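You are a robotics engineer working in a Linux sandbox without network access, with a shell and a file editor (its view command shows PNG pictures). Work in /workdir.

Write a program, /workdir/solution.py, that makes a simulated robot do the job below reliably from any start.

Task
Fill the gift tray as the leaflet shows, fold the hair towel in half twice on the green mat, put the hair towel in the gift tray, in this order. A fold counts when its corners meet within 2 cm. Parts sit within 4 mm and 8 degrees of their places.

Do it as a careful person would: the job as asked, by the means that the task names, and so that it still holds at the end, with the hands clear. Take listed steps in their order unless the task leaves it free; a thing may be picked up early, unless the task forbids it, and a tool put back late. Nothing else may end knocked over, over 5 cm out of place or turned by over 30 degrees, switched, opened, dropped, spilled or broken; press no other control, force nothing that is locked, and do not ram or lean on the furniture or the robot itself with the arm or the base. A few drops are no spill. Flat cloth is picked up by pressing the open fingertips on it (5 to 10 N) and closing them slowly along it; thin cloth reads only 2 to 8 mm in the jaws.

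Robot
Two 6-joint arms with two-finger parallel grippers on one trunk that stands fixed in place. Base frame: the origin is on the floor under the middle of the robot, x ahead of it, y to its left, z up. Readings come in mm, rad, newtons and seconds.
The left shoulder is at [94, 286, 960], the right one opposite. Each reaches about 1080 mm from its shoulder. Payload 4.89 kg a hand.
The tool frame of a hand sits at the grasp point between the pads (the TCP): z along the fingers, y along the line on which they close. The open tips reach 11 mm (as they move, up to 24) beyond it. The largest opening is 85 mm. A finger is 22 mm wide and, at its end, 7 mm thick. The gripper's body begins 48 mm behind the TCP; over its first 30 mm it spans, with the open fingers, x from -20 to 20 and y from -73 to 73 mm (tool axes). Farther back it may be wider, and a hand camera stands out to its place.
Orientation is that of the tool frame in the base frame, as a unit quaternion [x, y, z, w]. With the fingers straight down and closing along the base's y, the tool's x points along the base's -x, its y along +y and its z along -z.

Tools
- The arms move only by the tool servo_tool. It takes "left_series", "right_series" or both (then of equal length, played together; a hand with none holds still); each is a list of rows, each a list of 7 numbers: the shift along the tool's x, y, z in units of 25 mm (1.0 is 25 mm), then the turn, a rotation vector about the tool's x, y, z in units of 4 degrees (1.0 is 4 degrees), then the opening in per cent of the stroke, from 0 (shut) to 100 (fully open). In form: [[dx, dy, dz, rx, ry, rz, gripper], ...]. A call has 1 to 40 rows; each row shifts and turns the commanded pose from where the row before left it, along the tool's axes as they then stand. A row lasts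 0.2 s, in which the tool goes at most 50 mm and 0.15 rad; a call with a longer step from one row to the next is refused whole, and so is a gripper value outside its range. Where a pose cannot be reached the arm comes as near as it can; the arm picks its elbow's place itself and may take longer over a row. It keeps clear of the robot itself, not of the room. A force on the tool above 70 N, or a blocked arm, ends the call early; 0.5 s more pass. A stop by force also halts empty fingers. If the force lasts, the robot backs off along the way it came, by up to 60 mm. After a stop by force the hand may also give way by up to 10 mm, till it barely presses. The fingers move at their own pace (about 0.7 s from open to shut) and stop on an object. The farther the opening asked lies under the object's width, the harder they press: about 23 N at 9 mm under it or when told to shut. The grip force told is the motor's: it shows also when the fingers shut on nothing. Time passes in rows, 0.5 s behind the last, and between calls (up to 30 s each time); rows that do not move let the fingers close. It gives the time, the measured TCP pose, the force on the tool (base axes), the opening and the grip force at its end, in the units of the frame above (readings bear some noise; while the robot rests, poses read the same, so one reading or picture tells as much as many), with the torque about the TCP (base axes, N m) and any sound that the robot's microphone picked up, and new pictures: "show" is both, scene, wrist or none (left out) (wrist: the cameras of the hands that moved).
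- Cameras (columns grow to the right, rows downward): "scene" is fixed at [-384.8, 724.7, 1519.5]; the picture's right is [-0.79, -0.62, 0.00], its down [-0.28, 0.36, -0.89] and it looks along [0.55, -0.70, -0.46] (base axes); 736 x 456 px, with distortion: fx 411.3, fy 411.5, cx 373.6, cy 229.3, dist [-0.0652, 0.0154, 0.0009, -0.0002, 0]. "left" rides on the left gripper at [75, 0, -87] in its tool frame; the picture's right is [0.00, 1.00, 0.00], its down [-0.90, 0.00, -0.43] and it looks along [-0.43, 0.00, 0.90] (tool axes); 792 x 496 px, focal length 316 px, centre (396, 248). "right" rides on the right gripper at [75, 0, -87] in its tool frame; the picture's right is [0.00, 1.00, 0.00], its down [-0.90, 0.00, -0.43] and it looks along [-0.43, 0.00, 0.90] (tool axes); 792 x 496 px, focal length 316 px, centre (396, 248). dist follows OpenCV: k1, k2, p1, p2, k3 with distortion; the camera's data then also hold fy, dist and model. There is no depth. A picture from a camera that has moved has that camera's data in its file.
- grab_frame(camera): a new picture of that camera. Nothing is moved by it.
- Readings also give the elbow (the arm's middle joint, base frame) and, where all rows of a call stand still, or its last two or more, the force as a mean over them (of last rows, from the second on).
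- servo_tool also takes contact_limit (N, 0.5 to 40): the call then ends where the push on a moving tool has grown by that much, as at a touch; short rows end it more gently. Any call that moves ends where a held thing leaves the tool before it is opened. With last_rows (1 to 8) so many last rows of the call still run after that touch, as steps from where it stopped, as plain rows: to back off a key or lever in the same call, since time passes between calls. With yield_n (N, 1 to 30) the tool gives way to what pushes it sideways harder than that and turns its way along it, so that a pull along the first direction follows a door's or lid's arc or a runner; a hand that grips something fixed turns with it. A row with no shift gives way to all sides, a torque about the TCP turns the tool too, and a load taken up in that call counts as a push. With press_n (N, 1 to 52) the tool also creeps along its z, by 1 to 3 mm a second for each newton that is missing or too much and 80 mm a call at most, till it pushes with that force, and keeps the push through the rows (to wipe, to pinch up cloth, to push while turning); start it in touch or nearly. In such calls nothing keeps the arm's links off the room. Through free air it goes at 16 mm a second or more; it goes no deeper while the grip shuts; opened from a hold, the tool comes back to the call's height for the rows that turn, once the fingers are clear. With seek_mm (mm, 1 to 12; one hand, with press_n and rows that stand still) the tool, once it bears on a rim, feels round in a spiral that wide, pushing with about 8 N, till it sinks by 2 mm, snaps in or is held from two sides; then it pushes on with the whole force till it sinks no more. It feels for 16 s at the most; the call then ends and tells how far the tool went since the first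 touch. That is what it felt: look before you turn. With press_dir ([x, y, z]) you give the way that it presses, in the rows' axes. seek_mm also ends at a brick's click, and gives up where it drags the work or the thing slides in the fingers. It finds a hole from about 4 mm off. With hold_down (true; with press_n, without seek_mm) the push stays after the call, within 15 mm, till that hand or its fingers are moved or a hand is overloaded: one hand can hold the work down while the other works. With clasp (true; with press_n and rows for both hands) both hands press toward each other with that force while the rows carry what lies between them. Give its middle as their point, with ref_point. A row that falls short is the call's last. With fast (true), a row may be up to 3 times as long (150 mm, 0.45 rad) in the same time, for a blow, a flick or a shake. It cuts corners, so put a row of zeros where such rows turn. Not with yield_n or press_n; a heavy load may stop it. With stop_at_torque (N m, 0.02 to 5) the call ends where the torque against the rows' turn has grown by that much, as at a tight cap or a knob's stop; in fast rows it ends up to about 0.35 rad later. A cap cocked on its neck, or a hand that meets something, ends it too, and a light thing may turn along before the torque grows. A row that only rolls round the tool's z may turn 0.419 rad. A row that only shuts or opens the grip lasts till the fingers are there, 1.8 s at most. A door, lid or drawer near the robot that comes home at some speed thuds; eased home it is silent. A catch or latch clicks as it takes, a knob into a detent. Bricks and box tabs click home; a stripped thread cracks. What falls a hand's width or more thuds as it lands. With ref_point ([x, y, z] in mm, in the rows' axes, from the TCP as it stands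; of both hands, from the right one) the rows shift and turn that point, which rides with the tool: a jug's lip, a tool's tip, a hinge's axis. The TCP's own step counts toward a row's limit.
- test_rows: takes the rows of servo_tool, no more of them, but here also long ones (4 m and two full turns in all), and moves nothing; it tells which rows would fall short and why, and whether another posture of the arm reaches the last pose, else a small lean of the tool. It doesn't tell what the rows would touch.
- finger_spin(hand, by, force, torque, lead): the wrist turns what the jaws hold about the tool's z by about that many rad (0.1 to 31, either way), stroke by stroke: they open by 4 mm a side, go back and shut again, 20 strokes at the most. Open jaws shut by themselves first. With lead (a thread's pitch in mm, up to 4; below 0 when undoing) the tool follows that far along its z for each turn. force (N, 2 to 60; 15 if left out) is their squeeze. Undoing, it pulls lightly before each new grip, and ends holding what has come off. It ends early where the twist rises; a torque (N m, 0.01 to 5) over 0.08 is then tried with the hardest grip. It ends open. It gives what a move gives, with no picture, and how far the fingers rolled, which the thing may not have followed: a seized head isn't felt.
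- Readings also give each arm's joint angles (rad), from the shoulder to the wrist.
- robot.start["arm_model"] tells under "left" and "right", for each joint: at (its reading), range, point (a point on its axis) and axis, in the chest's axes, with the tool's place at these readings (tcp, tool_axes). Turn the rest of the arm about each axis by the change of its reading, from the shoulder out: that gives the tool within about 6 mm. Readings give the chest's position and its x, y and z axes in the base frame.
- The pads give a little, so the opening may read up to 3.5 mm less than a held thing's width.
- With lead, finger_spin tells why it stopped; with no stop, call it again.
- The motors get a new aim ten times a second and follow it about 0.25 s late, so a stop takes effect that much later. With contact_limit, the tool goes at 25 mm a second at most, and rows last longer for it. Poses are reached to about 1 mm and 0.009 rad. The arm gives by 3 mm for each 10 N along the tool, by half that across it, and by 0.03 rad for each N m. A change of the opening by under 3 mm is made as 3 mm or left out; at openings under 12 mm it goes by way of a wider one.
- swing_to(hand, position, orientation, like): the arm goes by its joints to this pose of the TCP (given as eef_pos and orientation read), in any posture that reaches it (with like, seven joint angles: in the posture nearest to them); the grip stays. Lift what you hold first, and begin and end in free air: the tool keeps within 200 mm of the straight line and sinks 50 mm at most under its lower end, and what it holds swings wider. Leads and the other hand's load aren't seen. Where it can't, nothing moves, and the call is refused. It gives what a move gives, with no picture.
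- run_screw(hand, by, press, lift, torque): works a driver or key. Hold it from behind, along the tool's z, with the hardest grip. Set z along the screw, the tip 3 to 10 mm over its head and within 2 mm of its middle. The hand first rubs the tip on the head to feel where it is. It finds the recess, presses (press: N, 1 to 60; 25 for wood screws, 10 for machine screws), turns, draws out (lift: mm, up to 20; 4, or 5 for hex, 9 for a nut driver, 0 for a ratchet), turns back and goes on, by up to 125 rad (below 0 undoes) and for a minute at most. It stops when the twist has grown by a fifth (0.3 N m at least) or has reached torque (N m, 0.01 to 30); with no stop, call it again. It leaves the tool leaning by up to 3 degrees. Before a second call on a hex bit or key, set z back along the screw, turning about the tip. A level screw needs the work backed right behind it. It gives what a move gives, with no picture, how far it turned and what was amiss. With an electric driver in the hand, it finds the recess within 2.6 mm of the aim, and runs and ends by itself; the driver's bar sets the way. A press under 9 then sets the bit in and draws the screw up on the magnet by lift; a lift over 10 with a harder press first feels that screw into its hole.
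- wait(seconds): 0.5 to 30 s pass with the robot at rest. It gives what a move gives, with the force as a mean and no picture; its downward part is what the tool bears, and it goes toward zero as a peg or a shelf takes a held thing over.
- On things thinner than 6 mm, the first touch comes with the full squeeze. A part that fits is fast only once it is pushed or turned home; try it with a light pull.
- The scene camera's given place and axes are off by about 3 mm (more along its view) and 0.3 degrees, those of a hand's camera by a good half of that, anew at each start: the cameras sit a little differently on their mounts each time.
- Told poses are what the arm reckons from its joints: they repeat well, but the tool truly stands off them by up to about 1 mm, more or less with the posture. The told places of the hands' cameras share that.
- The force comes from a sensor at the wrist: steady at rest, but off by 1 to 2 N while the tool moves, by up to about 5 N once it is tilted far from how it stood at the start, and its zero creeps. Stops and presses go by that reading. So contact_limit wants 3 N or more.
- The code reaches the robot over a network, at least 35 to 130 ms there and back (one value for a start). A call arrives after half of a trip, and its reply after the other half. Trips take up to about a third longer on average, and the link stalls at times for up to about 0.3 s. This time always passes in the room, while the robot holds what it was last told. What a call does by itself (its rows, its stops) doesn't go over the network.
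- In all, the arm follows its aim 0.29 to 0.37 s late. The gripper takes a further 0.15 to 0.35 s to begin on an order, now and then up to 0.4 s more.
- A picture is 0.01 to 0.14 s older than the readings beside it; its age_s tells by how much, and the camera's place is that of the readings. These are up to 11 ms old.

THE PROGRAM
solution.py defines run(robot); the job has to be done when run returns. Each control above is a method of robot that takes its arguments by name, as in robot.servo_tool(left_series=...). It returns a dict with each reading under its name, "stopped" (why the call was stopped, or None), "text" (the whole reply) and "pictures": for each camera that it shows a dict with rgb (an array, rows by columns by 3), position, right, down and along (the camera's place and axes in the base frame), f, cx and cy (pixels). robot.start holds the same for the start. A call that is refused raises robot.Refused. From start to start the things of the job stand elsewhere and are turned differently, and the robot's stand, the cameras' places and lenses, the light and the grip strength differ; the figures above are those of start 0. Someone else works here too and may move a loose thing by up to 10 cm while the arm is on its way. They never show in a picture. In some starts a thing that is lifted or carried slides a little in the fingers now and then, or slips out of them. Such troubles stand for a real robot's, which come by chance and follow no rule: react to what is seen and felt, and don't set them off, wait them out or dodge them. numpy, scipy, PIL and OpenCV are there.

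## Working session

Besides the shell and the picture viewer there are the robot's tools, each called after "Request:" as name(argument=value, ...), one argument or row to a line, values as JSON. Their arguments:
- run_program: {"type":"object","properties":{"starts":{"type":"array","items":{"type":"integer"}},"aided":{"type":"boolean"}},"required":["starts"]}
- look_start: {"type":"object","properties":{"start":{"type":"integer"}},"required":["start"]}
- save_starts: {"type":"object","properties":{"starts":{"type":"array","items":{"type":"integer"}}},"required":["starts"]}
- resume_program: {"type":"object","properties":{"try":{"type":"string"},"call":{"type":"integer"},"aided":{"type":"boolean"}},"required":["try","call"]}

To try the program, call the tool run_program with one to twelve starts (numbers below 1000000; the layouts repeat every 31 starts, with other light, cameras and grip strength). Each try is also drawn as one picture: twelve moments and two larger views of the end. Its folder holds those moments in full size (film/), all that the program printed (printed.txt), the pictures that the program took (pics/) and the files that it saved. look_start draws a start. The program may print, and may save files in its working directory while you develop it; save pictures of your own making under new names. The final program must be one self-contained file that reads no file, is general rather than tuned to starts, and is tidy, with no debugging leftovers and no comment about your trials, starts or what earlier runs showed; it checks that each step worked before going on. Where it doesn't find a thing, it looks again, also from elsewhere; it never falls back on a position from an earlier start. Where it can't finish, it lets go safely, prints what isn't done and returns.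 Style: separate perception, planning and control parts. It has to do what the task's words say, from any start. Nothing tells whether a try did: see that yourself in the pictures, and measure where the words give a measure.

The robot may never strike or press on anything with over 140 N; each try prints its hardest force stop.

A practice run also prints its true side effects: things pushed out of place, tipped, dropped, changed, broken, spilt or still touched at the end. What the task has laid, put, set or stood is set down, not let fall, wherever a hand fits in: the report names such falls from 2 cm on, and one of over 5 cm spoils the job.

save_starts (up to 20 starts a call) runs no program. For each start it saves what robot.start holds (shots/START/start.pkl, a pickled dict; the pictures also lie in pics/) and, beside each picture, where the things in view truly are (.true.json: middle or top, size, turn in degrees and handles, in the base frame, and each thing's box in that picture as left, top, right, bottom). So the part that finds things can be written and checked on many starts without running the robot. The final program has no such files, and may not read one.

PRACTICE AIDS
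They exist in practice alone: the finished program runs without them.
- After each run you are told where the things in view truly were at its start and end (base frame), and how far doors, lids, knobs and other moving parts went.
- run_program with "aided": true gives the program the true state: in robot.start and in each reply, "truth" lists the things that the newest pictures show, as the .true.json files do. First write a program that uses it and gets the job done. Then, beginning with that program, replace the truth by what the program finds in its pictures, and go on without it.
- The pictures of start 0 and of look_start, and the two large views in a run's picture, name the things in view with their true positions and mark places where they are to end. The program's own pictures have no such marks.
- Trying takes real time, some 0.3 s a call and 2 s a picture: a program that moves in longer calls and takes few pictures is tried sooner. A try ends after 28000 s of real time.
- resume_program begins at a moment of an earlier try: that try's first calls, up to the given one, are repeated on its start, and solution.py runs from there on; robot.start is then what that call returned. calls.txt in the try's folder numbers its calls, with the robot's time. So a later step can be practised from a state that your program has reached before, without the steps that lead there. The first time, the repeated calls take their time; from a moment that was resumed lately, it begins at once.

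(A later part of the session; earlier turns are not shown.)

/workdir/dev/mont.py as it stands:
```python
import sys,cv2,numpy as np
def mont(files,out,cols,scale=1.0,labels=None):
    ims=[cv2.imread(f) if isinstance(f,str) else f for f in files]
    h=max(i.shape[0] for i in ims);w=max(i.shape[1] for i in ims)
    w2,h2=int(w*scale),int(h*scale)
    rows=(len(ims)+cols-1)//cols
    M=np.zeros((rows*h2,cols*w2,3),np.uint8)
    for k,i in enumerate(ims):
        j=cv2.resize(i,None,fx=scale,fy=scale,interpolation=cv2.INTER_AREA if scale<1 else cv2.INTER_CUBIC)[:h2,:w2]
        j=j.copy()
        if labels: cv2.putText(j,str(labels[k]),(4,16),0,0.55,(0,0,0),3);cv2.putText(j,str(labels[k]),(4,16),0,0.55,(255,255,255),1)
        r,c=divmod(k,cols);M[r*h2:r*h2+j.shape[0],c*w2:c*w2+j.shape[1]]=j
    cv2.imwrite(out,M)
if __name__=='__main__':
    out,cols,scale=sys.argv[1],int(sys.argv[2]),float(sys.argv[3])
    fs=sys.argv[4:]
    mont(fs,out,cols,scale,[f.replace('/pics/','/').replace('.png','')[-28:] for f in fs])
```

View /workdir/view/a.png

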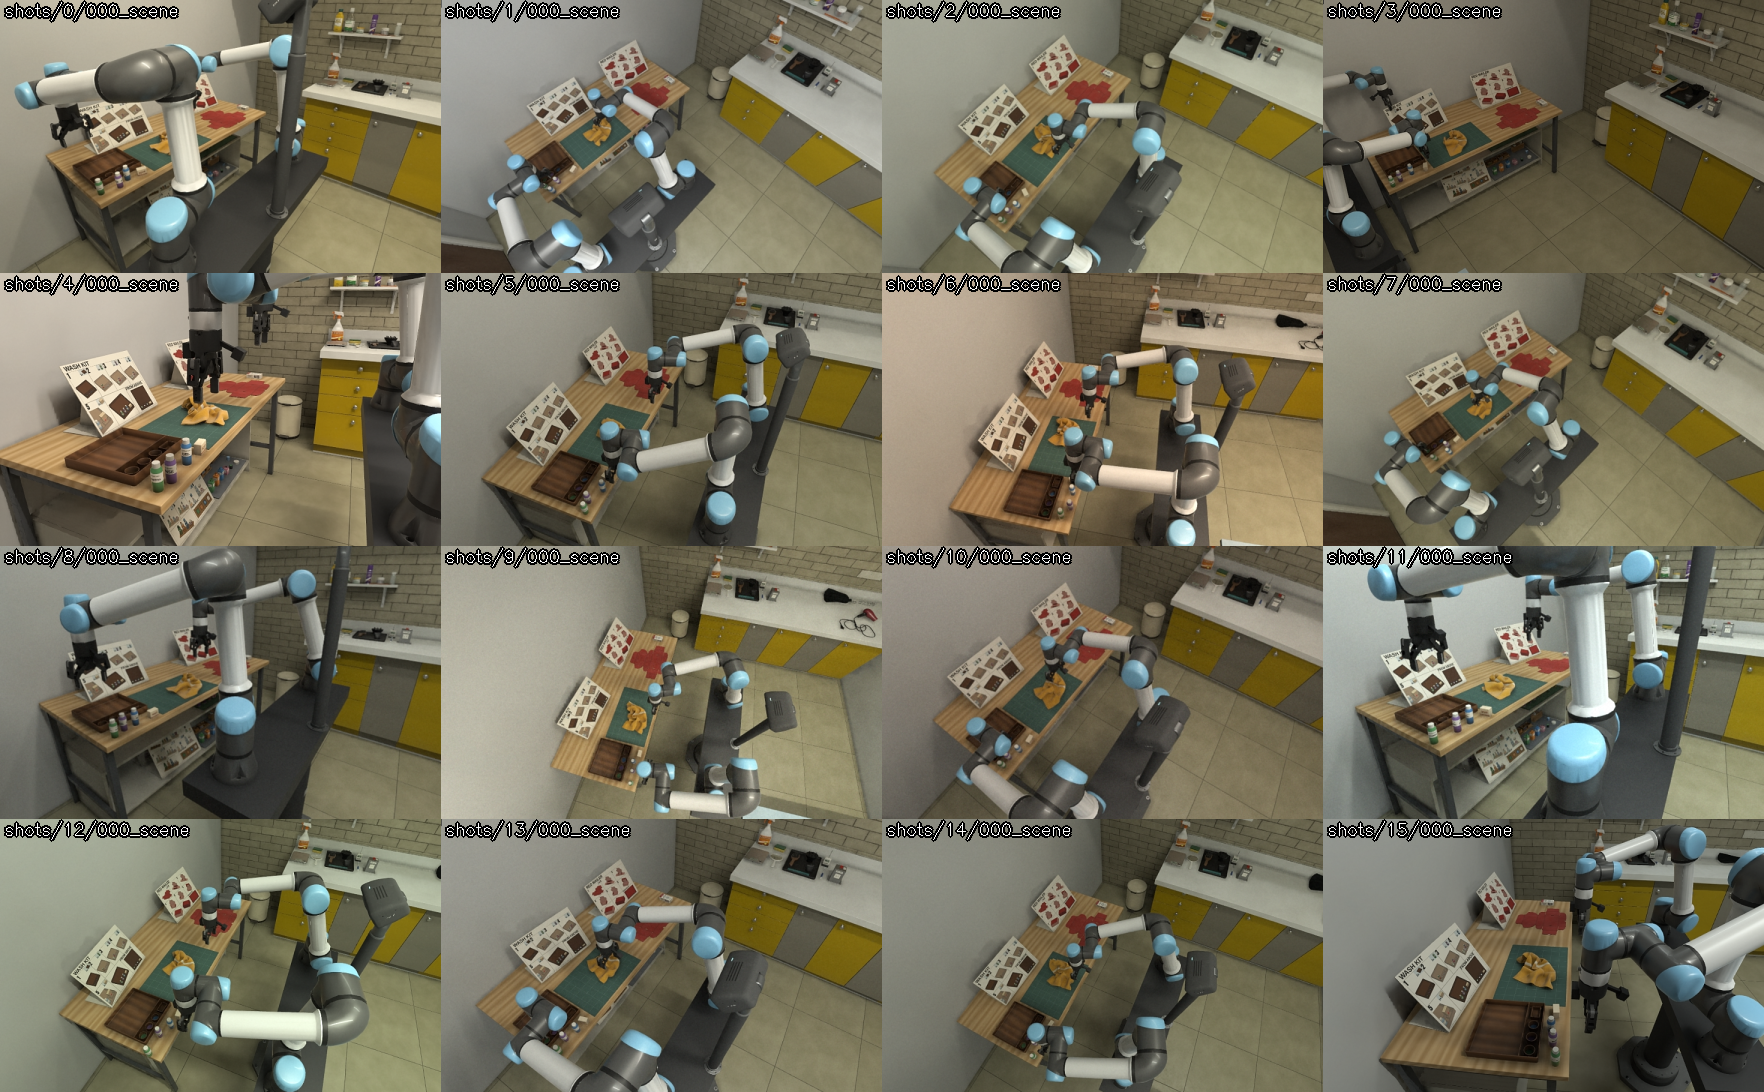

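View /workdir/view/b.png

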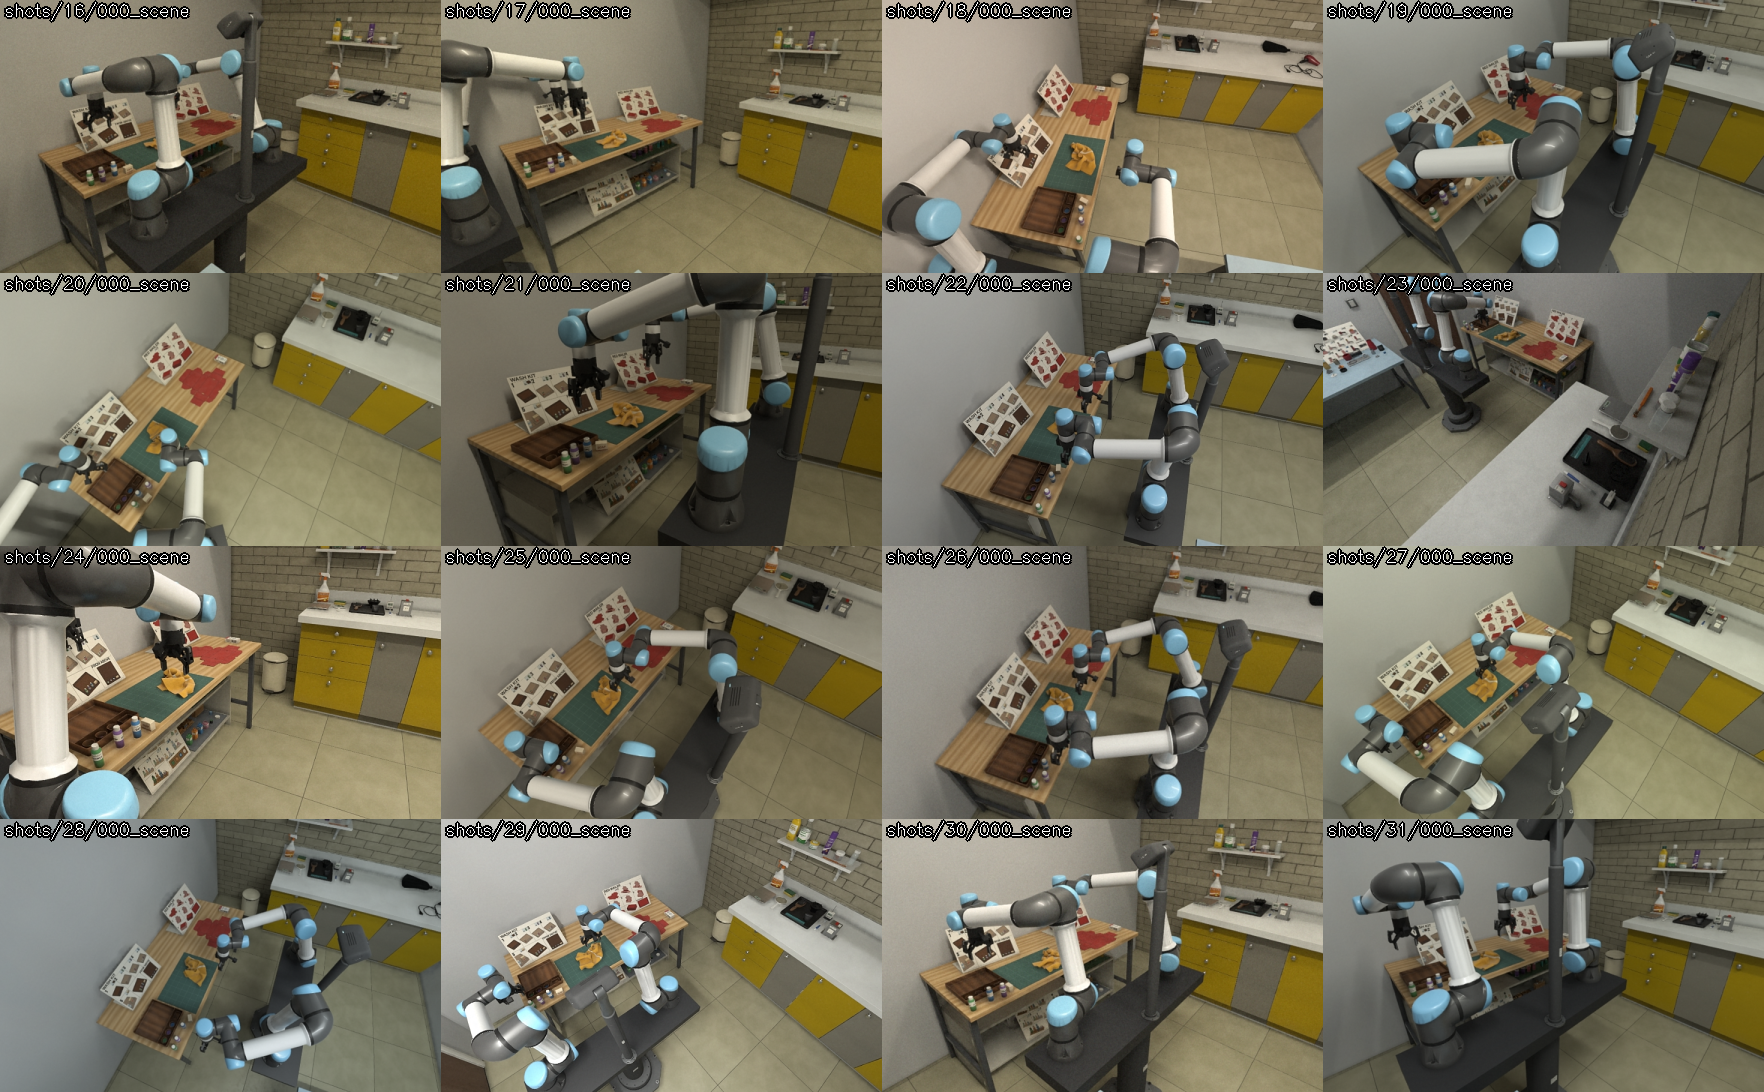

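```bash
cd /workdir; python3 dev/mont.py view/a.png 4 0.6 $(for i in 1 2 3 4 5 17 18 20; do echo shots/$i/pics/000_right.png shots/$i/pics/000_left.png; done)
```

```text
(no output)
```

View /workdir/view/a.png

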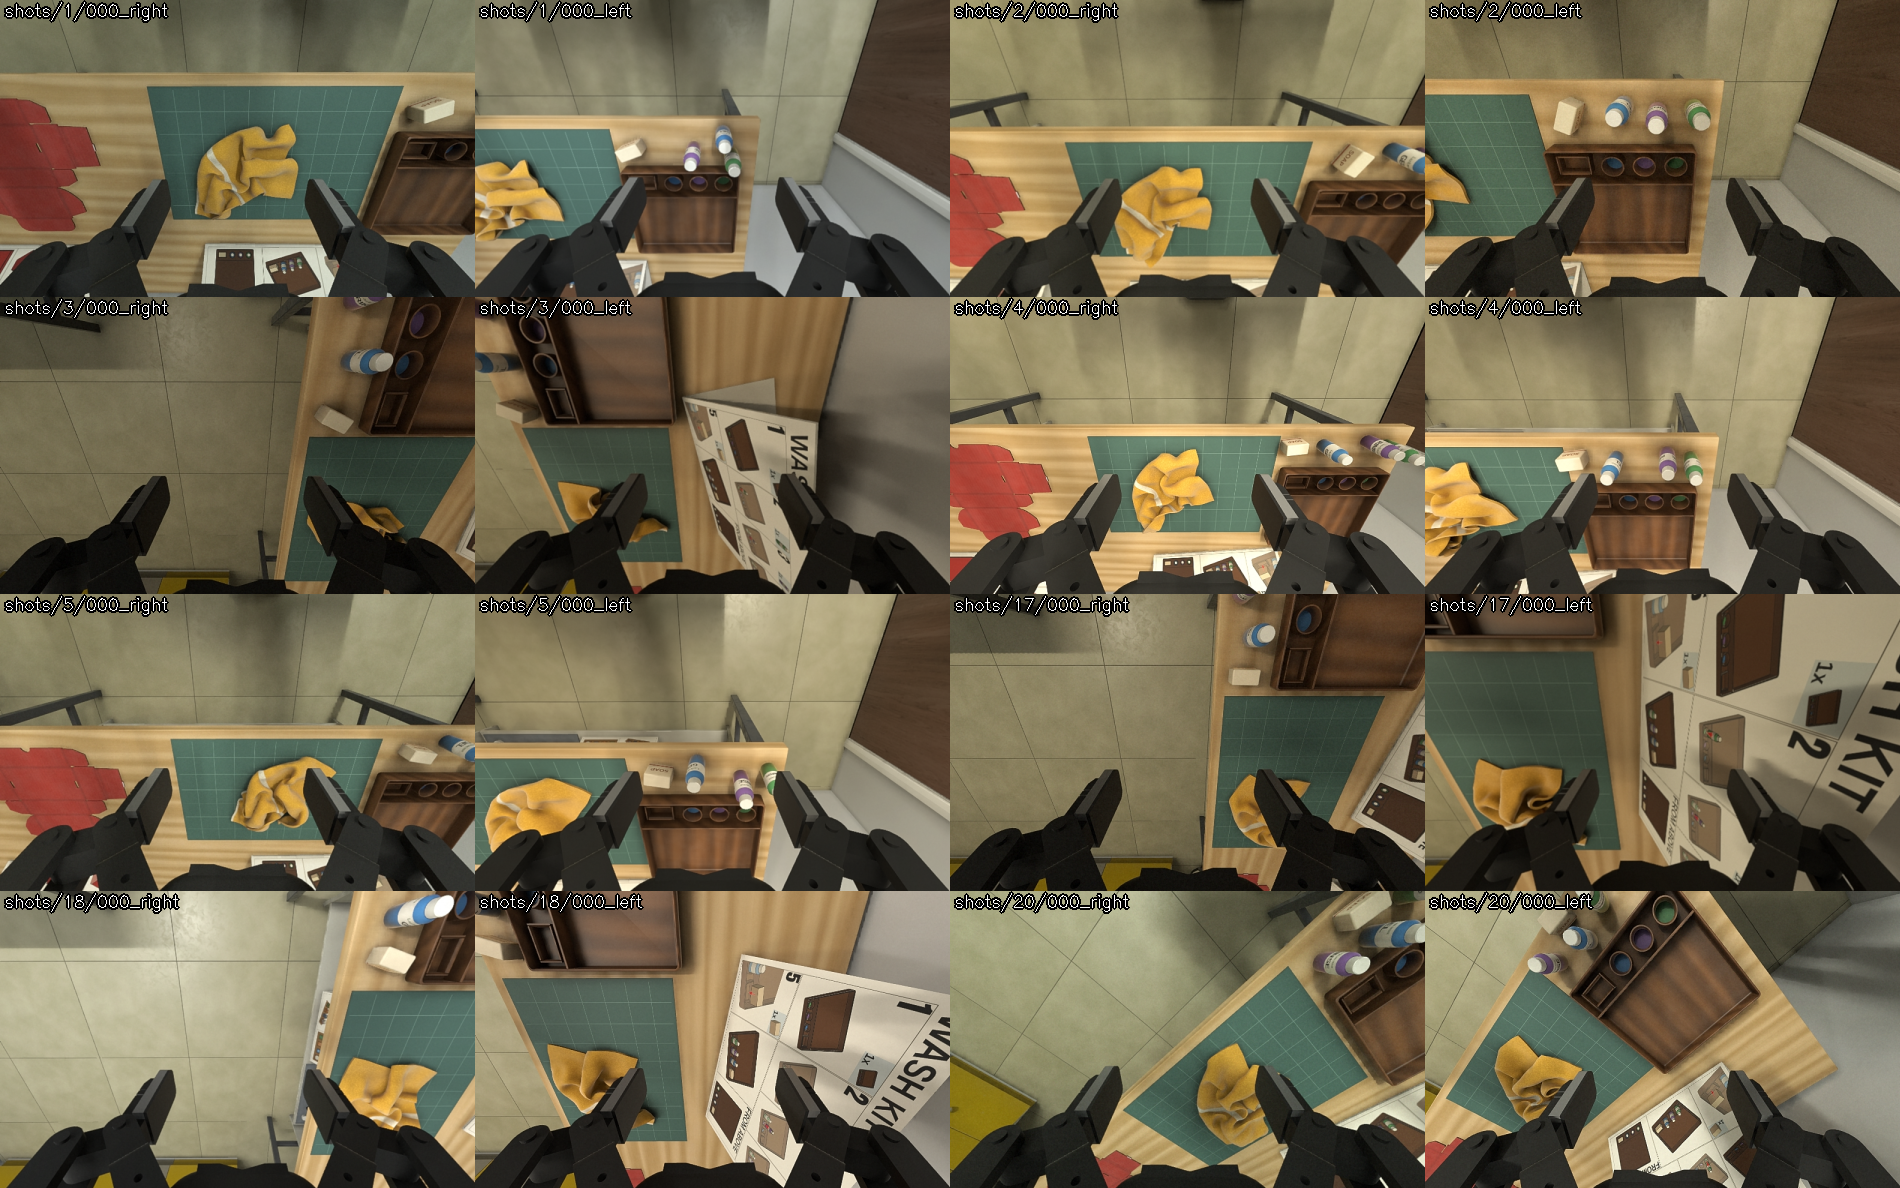

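```bash
cd /workdir
cat > dev/lib0.py <<'E'
import numpy as np, cv2, pickle, time
from scipy.spatial.transform import Rotation as Rot

def tool_R(yaw=0.0, tilt=0.0, roll=0.0):
    """fingers down, camera side toward -heading; tilt>0 swings the fingers toward the heading (degrees)"""
    base = np.diag([-1.0, 1.0, -1.0])
    return Rot.from_euler('z', yaw, degrees=True).as_matrix() @ Rot.from_euler('y', -tilt, degrees=True).as_matrix() @ Rot.from_euler('x', roll, degrees=True).as_matrix() @ base

class Bot:
    def __init__(s, robot):
        s.r = robot; s.last = robot.start; s.grip = {h: min(100, robot.start[h+'_opening']/0.85) for h in ('left','right')}
        s.n = 0; s.truth = robot.start.get('truth')
    def upd(s, rep):
        s.last = rep
        if rep.get('truth'): s.truth = rep['truth']
        if rep.get('stopped'): print('STOP', rep['stopped'])
        return rep
    def pose(s, h):
        return np.array(s.last[h+'_eef_pos'], float), Rot.from_quat(s.last[h+'_orientation']).as_matrix()
    def rows(s, h, way, step=40.0, turn=0.13, counts=None):
        p, R = s.pose(h); out = []; g = s.grip[h]; ns=[]
        for k, w in enumerate(way):
            q = p if w[0] is None else np.array(w[0], float); Q = R if w[1] is None else w[1]
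            g1 = g if len(w) < 3 or w[2] is None else w[2]
            rv = Rot.from_matrix(R.T @ Q).as_rotvec()
            n = max(1, int(np.ceil(np.linalg.norm(q-p)/step)), int(np.ceil(np.linalg.norm(rv)/turn)), w[3] if len(w)>3 else 1)
            if counts: n = counts[k]
            ns.append(n)
            d = (q-p)/n
            for i in range(n):
                out.append([*(R.T @ d/25.0), *(np.degrees(rv/n)/4.0), g+(g1-g)*(i+1)/n])
                R = R @ Rot.from_rotvec(rv/n).as_matrix()
            p = q; g = g1
        return out, ns
    def go(s, step=40.0, turn=0.13, show=None, left=None, right=None, **kw):
        ways = {h: w for h, w in (('left', left), ('right', right)) if w}
        if len(ways) == 2:
            ns = [s.rows(h, w, step, turn)[1] for h, w in ways.items()]
            counts = [max(a, b) for a, b in zip(*ns)]
        else: counts = None
        R = {h: s.rows(h, w, step, turn, counts)[0] for h, w in ways.items()}
        N = len(next(iter(R.values())))
        for a in range(0, N, 40):
            args = {h+'_series': [[float(x) for x in r] for r in rr[a:a+40]] for h, rr in R.items()}
            if show and a+40 >= N: args['show'] = show
            rep = s.upd(s.r.servo_tool(**args, **kw))
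            for h, rr in R.items(): s.grip[h] = rr[min(a+39, N-1)][6]
            if rep['stopped']: break
        return rep
    def state(s, h, tag=''):
        l = s.last
        print(tag, h, 't', l['time'], l[h+'_eef_pos'], l[h+'_orientation'], 'F', l[h+'_wrist_force'], 'open', l[h+'_opening'], l[h+'_finger_force'])
    def shot(s, cam, name=None):
        rep = s.r.grab_frame(camera=cam)
        if rep.get('truth'): s.truth = rep['truth']
        pic = rep['pictures'][cam]
        if name: pickle.dump((pic, rep.get('truth')), open(name+'.pkl', 'wb'))
        return pic
    def thing(s, name):
        for t in s.truth:
            if t['name'] == name: return t
E
cat > dev/e1.py <<'E'
def run(robot):
    b = Bot(robot)
    print(robot.start['truth'])
    print([m for m in dir(robot) if not m.startswith('_')])
    t0=time.time()
    rep = b.go(right=[([780,-155,1080], tool_R(0,-15))], left=[([700,290,950], tool_R(0,-15))], show='wrist')
    print(rep['text']); print(rep.keys()); print(time.time()-t0)
    b.state('right'); b.state('left')
    rep = b.go(left=[([780,420,1100], tool_R(0,0))])
    rep = b.go(right=[([780,-155,1080], tool_R(0,0)),([850,30,1020], tool_R(0,45))], show='wrist')
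    b.state('right')
    rep = b.go(right=[([920,130,990], tool_R(0,45))], show='wrist')
    b.state('right')
    rep = b.go(right=[([920,-70,990], tool_R(0,45))], show='wrist')
    b.state('right')
    rep = b.go(right=[([920,-70,990], tool_R(0,45), 0,5)], show='wrist')
    b.state('right')
    rep=robot.grab_frame(camera='right'); print(rep.keys(), rep['text'])
    print(robot.test_rows(right_series=[[0,0,12,0,0,0,0]]))
E
cat dev/lib0.py dev/e1.py > solution.py
```

```text
(no output)
```

Request:
run_program(
  starts=[0],
  aided=true,
)

```text
start 0: the program ran to its end; ended at 14 s after 8 calls; force stops 0; side effects: none; picture: runs/004_start0/film.png
truly, at the start (base frame, mm): mini shampoo middle [654.0, 365.0, 782.0], turned 115.0 degrees; mini conditioner middle [629.0, 277.0, 782.0], turned 74.0 degrees; mini shower gel middle [655.0, 218.0, 782.0], turned -85.0 degrees; wrapped soap middle [635.0, 143.0, 760.0], turned 158.0 degrees; hair towel middle [795.0, -185.0, 762.0], its own corners [[793.0, -189.0, 746.0], [919.0, -281.0, 749.0], [865.0, -75.0, 745.0], [678.0, -76.0, 745.0]], 38% lying open; green mat top [775.0, -155.0, 742.0], turned -90.0 degrees; gift tray top [864.0, 235.0, 745.0], turned 180.0 degrees; gift tray middle [830.0, 235.0, 757.0], turned 180.0 degrees
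truly, at the end (base frame, mm): mini shampoo middle [654.0, 365.0, 782.0], turned 115.0 degrees; mini conditioner middle [629.0, 277.0, 782.0], turned 74.0 degrees; mini shower gel middle [655.0, 218.0, 782.0], turned -85.0 degrees; wrapped soap middle [635.0, 143.0, 760.0], turned 158.0 degrees; hair towel middle [795.0, -185.0, 762.0], its own corners [[793.0, -189.0, 746.0], [919.0, -281.0, 749.0], [865.0, -75.0, 745.0], [678.0, -76.0, 745.0]], 38% lying open; gift tray top [864.0, 235.0, 745.0], turned 180.0 degrees; gift leaflet middle [1113.0, -10.0, 873.0], turned -89.0 degrees; gift tray middle [830.0, 235.0, 757.0], turned 180.0 degrees
 about the tool's z of", 'chest position', 'chest axes', 'truth', 'pictures'])
2.56282114982605
 right t 2.2 [780.6, -155.1, 1079.1] [-0.001, 0.991, 0.001, -0.131] F [-0.2, -0.6, -1.2] open 85.2 0.2
 left t 2.2 [700.7, 290.2, 948.9] [0.001, 0.991, 0.001, -0.131] F [-0.2, 0.3, -0.5] open 85.2 0.0
 right t 6.8 [850.4, 29.0, 1019.0] [0.002, 0.924, -0.004, 0.382] F [1.2, 2.3, 1.3] open 85.2 0.1
 right t 8.4 [919.6, 131.1, 990.2] [-0.001, 0.924, 0.0, 0.384] F [0.9, 1.4, 1.0] open 85.2 0.0
 right t 10.5 [921.2, -70.6, 989.6] [-0.001, 0.923, 0.001, 0.384] F [1.5, 1.8, 1.4] open 85.2 0.0
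 right t 13.4 [919.8, -69.8, 989.8] [0.0, 0.924, 0.004, 0.382] F [1.2, 1.7, 1.5] open 0.0 16.8
dict_keys(['stopped', 'text', 'taken', 'truth', 'pictures']) taken
{'stopped': None, 'text': 'right hand would fall short: row 1 (row 1: joint 3 at its end (1 is at the shoulder); short by 101.0 mm and 0.0 rad; no clear posture reaches the last pose from here)', 'right hand would fall short': 'row 1 (row 1: joint 3 at its end (1 is at the shoulder); short by 101.0 mm and 0.0 rad; no clear posture reaches the last pose from here)', 'truth': [{'name': 'mini shampoo', 'centre': [654.0, 365.0, 782.0], 'size': [32.0, 32.0, 84.0], 'yaw': 115.0, 'tilt': 0, 'foot_top_z': [740.0, 824.0]}, {'name': 'mini conditioner', 'centre': [629.0, 277.0, 782.0], 'size': [32.0, 32.0, 84.0], 'yaw': 74.0, 'tilt': 0, 'foot_top_z': [740.0, 824.0]}, {'name': 'mini shower gel', 'centre': [655.0, 218.0, 782.0], 'size': [32.0, 32.0, 84.0], 'yaw': -85.0, 'tilt': 0, 'foot_top_z': [740.0, 824.0]}, {'name': 'wrapped soap', 'centre': [635.0, 143.0, 760.0], 'size': [28.0, 50.0, 40.0], 'yaw': 158.0, 'tilt': 0, 'foot_top_z': [740.0, 780.0]}, {'name': 'hair towel', 'centre': [795.0, -185.0, 762.0], 'corners': [[744.0, -259.0, 760.0], [919.0, -281.0, 749.0], [865.0, -75.0, 745.0], [650.0, -82.0, 756.0]], 'top_z': 810.0, 'own_corners': [[793.0, -189.0, 746.0], [919.0, -281.0, 749.0], [865.0, -75.0, 745.0], [678.0, -76.0, 745.0]], 'lies_open': 0.38}, {'name': 'green mat', 'top': [775.0, -155.0, 742.0], 'size': [480.0, 336.0], 'yaw': -90.0}, {'name': 'gift tray', 'top': [864.0, 235.0, 745.0], 'size': [190.0, 258.0], 'yaw': 180.0}, {'name': 'gift leaflet', 'centre': [1113.0, -10.0, 873.0], 'size': [420.0, 193.0, 265.0], 'yaw': -89.0, 'tilt': 0, 'foot_top_z': [740.0, 1005.0]}, {'name': 'gift tray', 'centre': [830.0, 235.0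, 757.0], 'size': [268.0, 268.0, 35.0], 'yaw': 180.0, 'tilt': 0, 'foot_top_z': [740.0, 775.0]}], 'pictures': {}}
```

```bash
cd /workdir; ls -R runs/004_start0; head -c 2500 runs/004_start0/printed.txt | tail -c 1300; cat runs/004_start0/calls.txt | cut -c1-200; python3 dev/mont.py view/a.png 2 1 runs/004_start0/pics/00[1-9]_*.png
```

```text
runs/004_start0:
calls.txt
film
film.png
pics
printed.txt
solution.py

runs/004_start0/film:
00_0s.png
01_0s.png
02_7s.png
03_7s.png
04_7s.png
05_7s.png
06_13s.png
07_13s.png
08_13s.png
09_13s.png
10_14s.png
11_14s.png

runs/004_start0/pics:
000_left.json
000_left.png
000_right.json
000_right.png
000_scene.json
000_scene.png
001_left.json
001_left.png
001_right.json
001_right.png
003_right.json
003_right.png
005_right.json
005_right.png
006_right.json
006_right.png
007_right.json
007_right.png
009_right.json
009_right.png
 775.0]}]
['Refused', 'start']
time: 2.2
left_eef_pos: [700.7, 290.2, 948.9]
left_orientation: [0.001, 0.991, 0.001, -0.131]
left_wrist_force: [-0.2, 0.3, -0.5]
left_wrist_torque: [-0.04, -0.01, -0.01]
left_opening: 85.2
left_finger_force: 0.0
left_joint angles: [-0.005, 0.571, 0.0, 1.281, 1.588, 1.574, -0.007]
left_elbow: [290.2, 414.0, 1317.8]
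right_eef_pos: [780.6, -155.1, 1079.1]
right_orientation: [-0.001, 0.991, 0.001, -0.131]
right_wrist_force: [-0.2, -0.6, -1.2]
right_wrist_torque: [0.04, -0.02, -0.02]
right_opening: 85.2
right_finger_force: 0.2
right_joint angles: [0.164, 0.988, 0.0, 0.206, 0.934, 1.527, 0.155]
right_elbow: [408.9, -355.1, 1194.1]
left joints allow a turn about the tool's z of: [2.967, -2.967]
right joints allow a turn about the tool's z of: [2.793, -3.142]
chest position: [0.2, -0.2, 959.9]
chest axes: [[1.0, -0.0001, -0.0001], [0.0001, 1.0, 0.0], [0.0001, 0.0, 1.0]]
dict_keys(['stopped', 'text', 'time', 'left_eef_pos', 'left_orientation', 'left_wrist_force', 'left_wrist_torque', 'left_opening', 'left_finger_force', 'left_joint angles', 'left_elbow', 'right_eef_pos', 'right_orientation', 'right_wrist_force', 'right_wrist_torque', 'right_opening', 'right_finger_force', 'right_joint angles', 'right_elbow', "left joints allow a turn about the tool's z of",1 2.2 s servo_tool
2 4.1 s servo_tool
3 6.8 s servo_tool
4 8.4 s servo_tool
5 10.5 s servo_tool
6 13.4 s servo_tool
7 13.5 s grab_frame
8 13.6 s test_rows
```

View /workdir/view/a.png

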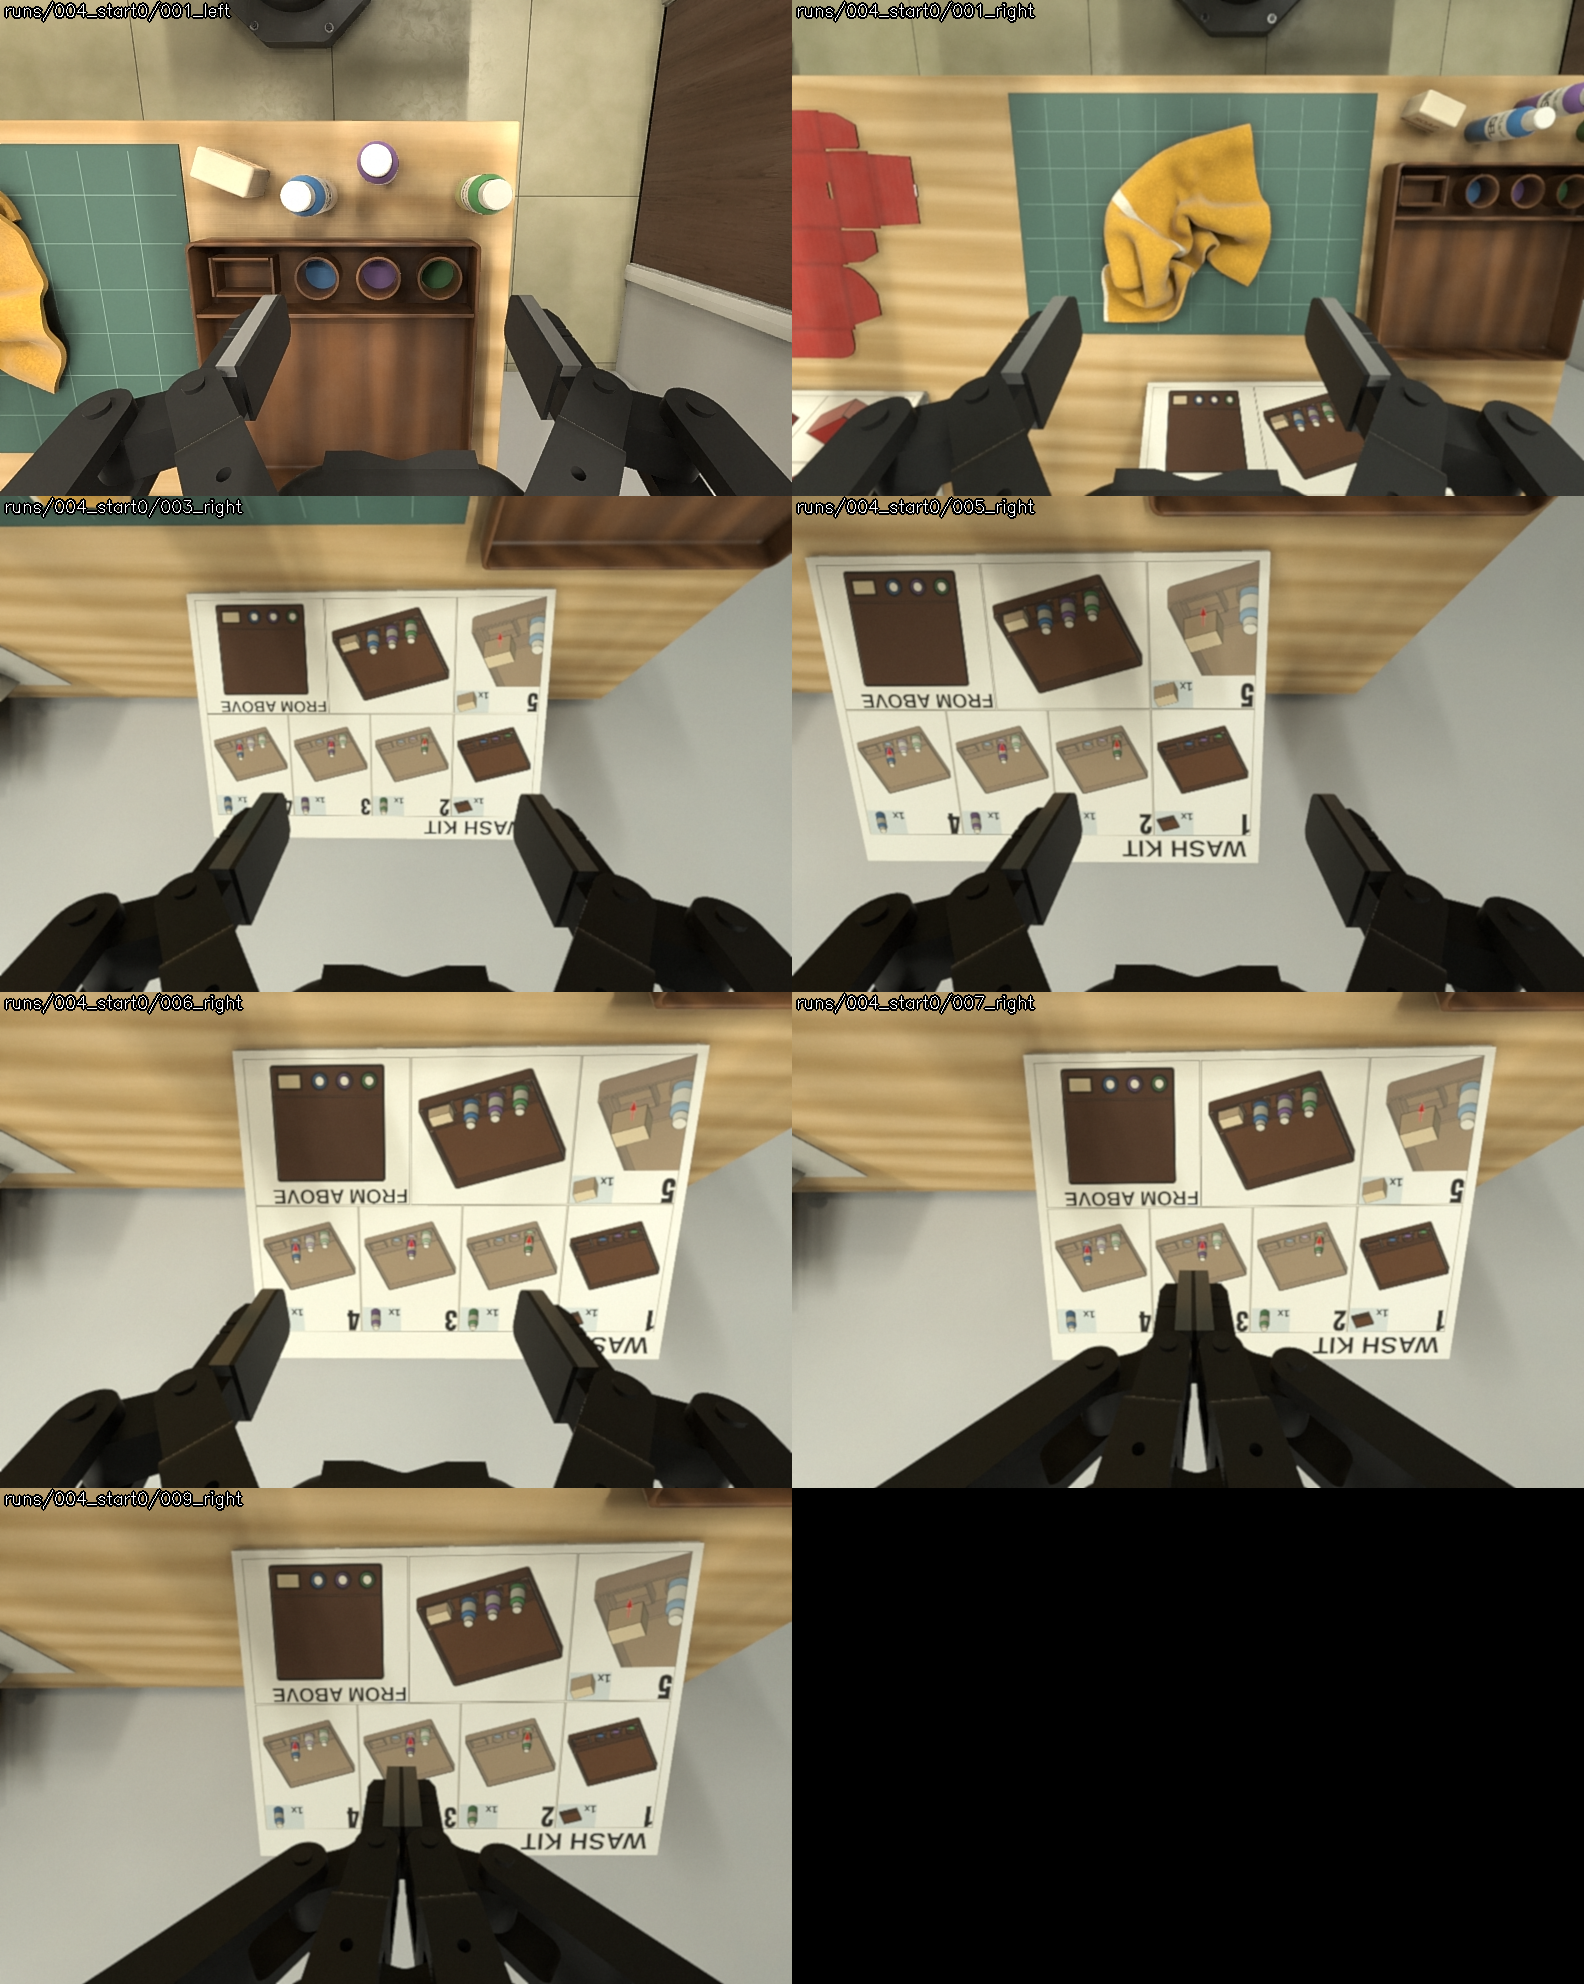

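```bash
cd /workdir
cat > dev/e2.py <<'E'
def tw(b, tag):
    t = b.thing('hair towel')
    if t: print(tag, 'TOWEL', t['own_corners'], t['lies_open'], t['top_z'])
def run(robot):
    b = Bot(robot)
    c = np.array(b.thing('hair towel')['own_corners'])
    R = tool_R(0,0)
    p3 = c[3]+[14,-12,0]
    b.go(right=[([p3[0],p3[1],850], R, 50),([p3[0],p3[1],785], R, 50)], left=[([600,400,1000], R)], show='wrist')
    b.state('right','above')
    b.go(right=[([p3[0],p3[1],750], R)], contact_limit=4, step=5)
    b.state('right','touch')
    b.go(right=[(None,None,50,2),(None,None,0,12),(None,None,0,3)], press_n=7, show='wrist')
    b.state('right','pinch'); tw(b,'pinch')
    b.go(right=[([p3[0],p3[1],850], R)], step=20, show='wrist')
    b.state('right','lift'); tw(b,'lift')
    b.go(right=[([740,-130,1200], R)], left=[([720,150,1020], tool_R(-90,65))],step=25, show='both')
    b.state('right','lift'); tw(b,'lift')
    b.upd(robot.wait(seconds=2)); b.state('right','wait')
    b.shot('left'); tw(b,'hang')
E
cat dev/lib0.py dev/e2.py > solution.py
```

```text
(no output)
```

Request:
run_program(
  starts=[0],
  aided=true,
)

```text
start 0: the program crashed; ended at 0 s after 0 calls; force stops 0; side effects: none; picture: runs/005_start0/film.png
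truly, at the start (base frame, mm): mini shampoo middle [654.0, 365.0, 782.0], turned 115.0 degrees; mini conditioner middle [629.0, 277.0, 782.0], turned 74.0 degrees; mini shower gel middle [655.0, 218.0, 782.0], turned -85.0 degrees; wrapped soap middle [635.0, 143.0, 760.0], turned 158.0 degrees; hair towel middle [795.0, -185.0, 762.0], its own corners [[793.0, -189.0, 746.0], [919.0, -281.0, 749.0], [865.0, -75.0, 745.0], [678.0, -76.0, 745.0]], 38% lying open; green mat top [775.0, -155.0, 742.0], turned -90.0 degrees; gift tray top [864.0, 235.0, 745.0], turned 180.0 degrees; gift tray middle [830.0, 235.0, 757.0], turned 180.0 degrees
truly, at the end (base frame, mm): mini shampoo middle [654.0, 365.0, 782.0], turned 115.0 degrees; mini conditioner middle [629.0, 277.0, 782.0], turned 74.0 degrees; mini shower gel middle [655.0, 218.0, 782.0], turned -85.0 degrees; wrapped soap middle [635.0, 143.0, 760.0], turned 158.0 degrees; hair towel middle [795.0, -185.0, 762.0], its own corners [[793.0, -189.0, 746.0], [919.0, -281.0, 749.0], [865.0, -75.0, 745.0], [678.0, -76.0, 745.0]], 38% lying open; green mat top [775.0, -155.0, 742.0], turned -90.0 degrees; gift tray top [864.0, 235.0, 745.0], turned 180.0 degrees; gift tray middle [830.0, 235.0, 757.0], turned 180.0 degrees
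Traceback (most recent call last):
  File "solution.py", line 70, in run
    b.go(right=[([p3[0],p3[1],850], R, 50),([p3[0],p3[1],785], R, 50)], left=[([600,400,1000], R)], show='wrist')
    ~~~~^^^^^^^^^^^^^^^^^^^^^^^^^^^^^^^^^^^^^^^^^^^^^^^^^^^^^^^^^^^^^^^^^^^^^^^^^^^^^^^^^^^^^^^^^^^^^^^^^^^^^^^^^
  File "solution.py", line 41, in go
    R = {h: s.rows(h, w, step, turn, counts)[0] for h, w in ways.items()}
            ~~~~~~^^^^^^^^^^^^^^^^^^^^^^^^^^
  File "solution.py", line 27, in rows
    if counts: n = counts[k]
                   ~~~~~~^^^
IndexError: list index out of range
```

```bash
cd /workdir; cat > dev/last.sh <<'E'
ls -d /workdir/runs/* | sort -t/ -k4 -n | tail -${1:-1}
E
d=$(bash dev/last.sh); cat $d/printed.txt; python3 dev/mont.py view/a.png 3 0.75 $(ls $d/pics/*.png | grep -v 000_)
```

```text
Traceback (most recent call last):
  File "solution.py", line 70, in run
    b.go(right=[([p3[0],p3[1],850], R, 50),([p3[0],p3[1],785], R, 50)], left=[([600,400,1000], R)], show='wrist')
    ~~~~^^^^^^^^^^^^^^^^^^^^^^^^^^^^^^^^^^^^^^^^^^^^^^^^^^^^^^^^^^^^^^^^^^^^^^^^^^^^^^^^^^^^^^^^^^^^^^^^^^^^^^^^^
  File "solution.py", line 41, in go
    R = {h: s.rows(h, w, step, turn, counts)[0] for h, w in ways.items()}
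            ~~~~~~^^^^^^^^^^^^^^^^^^^^^^^^^^
  File "solution.py", line 27, in rows
    if counts: n = counts[k]
                   ~~~~~~^^^
IndexError: list index out of rangeTraceback (most recent call last):
  File "/workdir/dev/mont.py", line 17, in <module>
    mont(fs,out,cols,scale,[f.replace('/pics/','/').replace('.png','')[-28:] for f in fs])
    ~~~~^^^^^^^^^^^^^^^^^^^^^^^^^^^^^^^^^^^^^^^^^^^^^^^^^^^^^^^^^^^^^^^^^^^^^^^^^^^^^^^^^^
  File "/workdir/dev/mont.py", line 4, in mont
    h=max(i.shape[0] for i in ims);w=max(i.shape[1] for i in ims)
ValueError: max() iterable argument is empty
```

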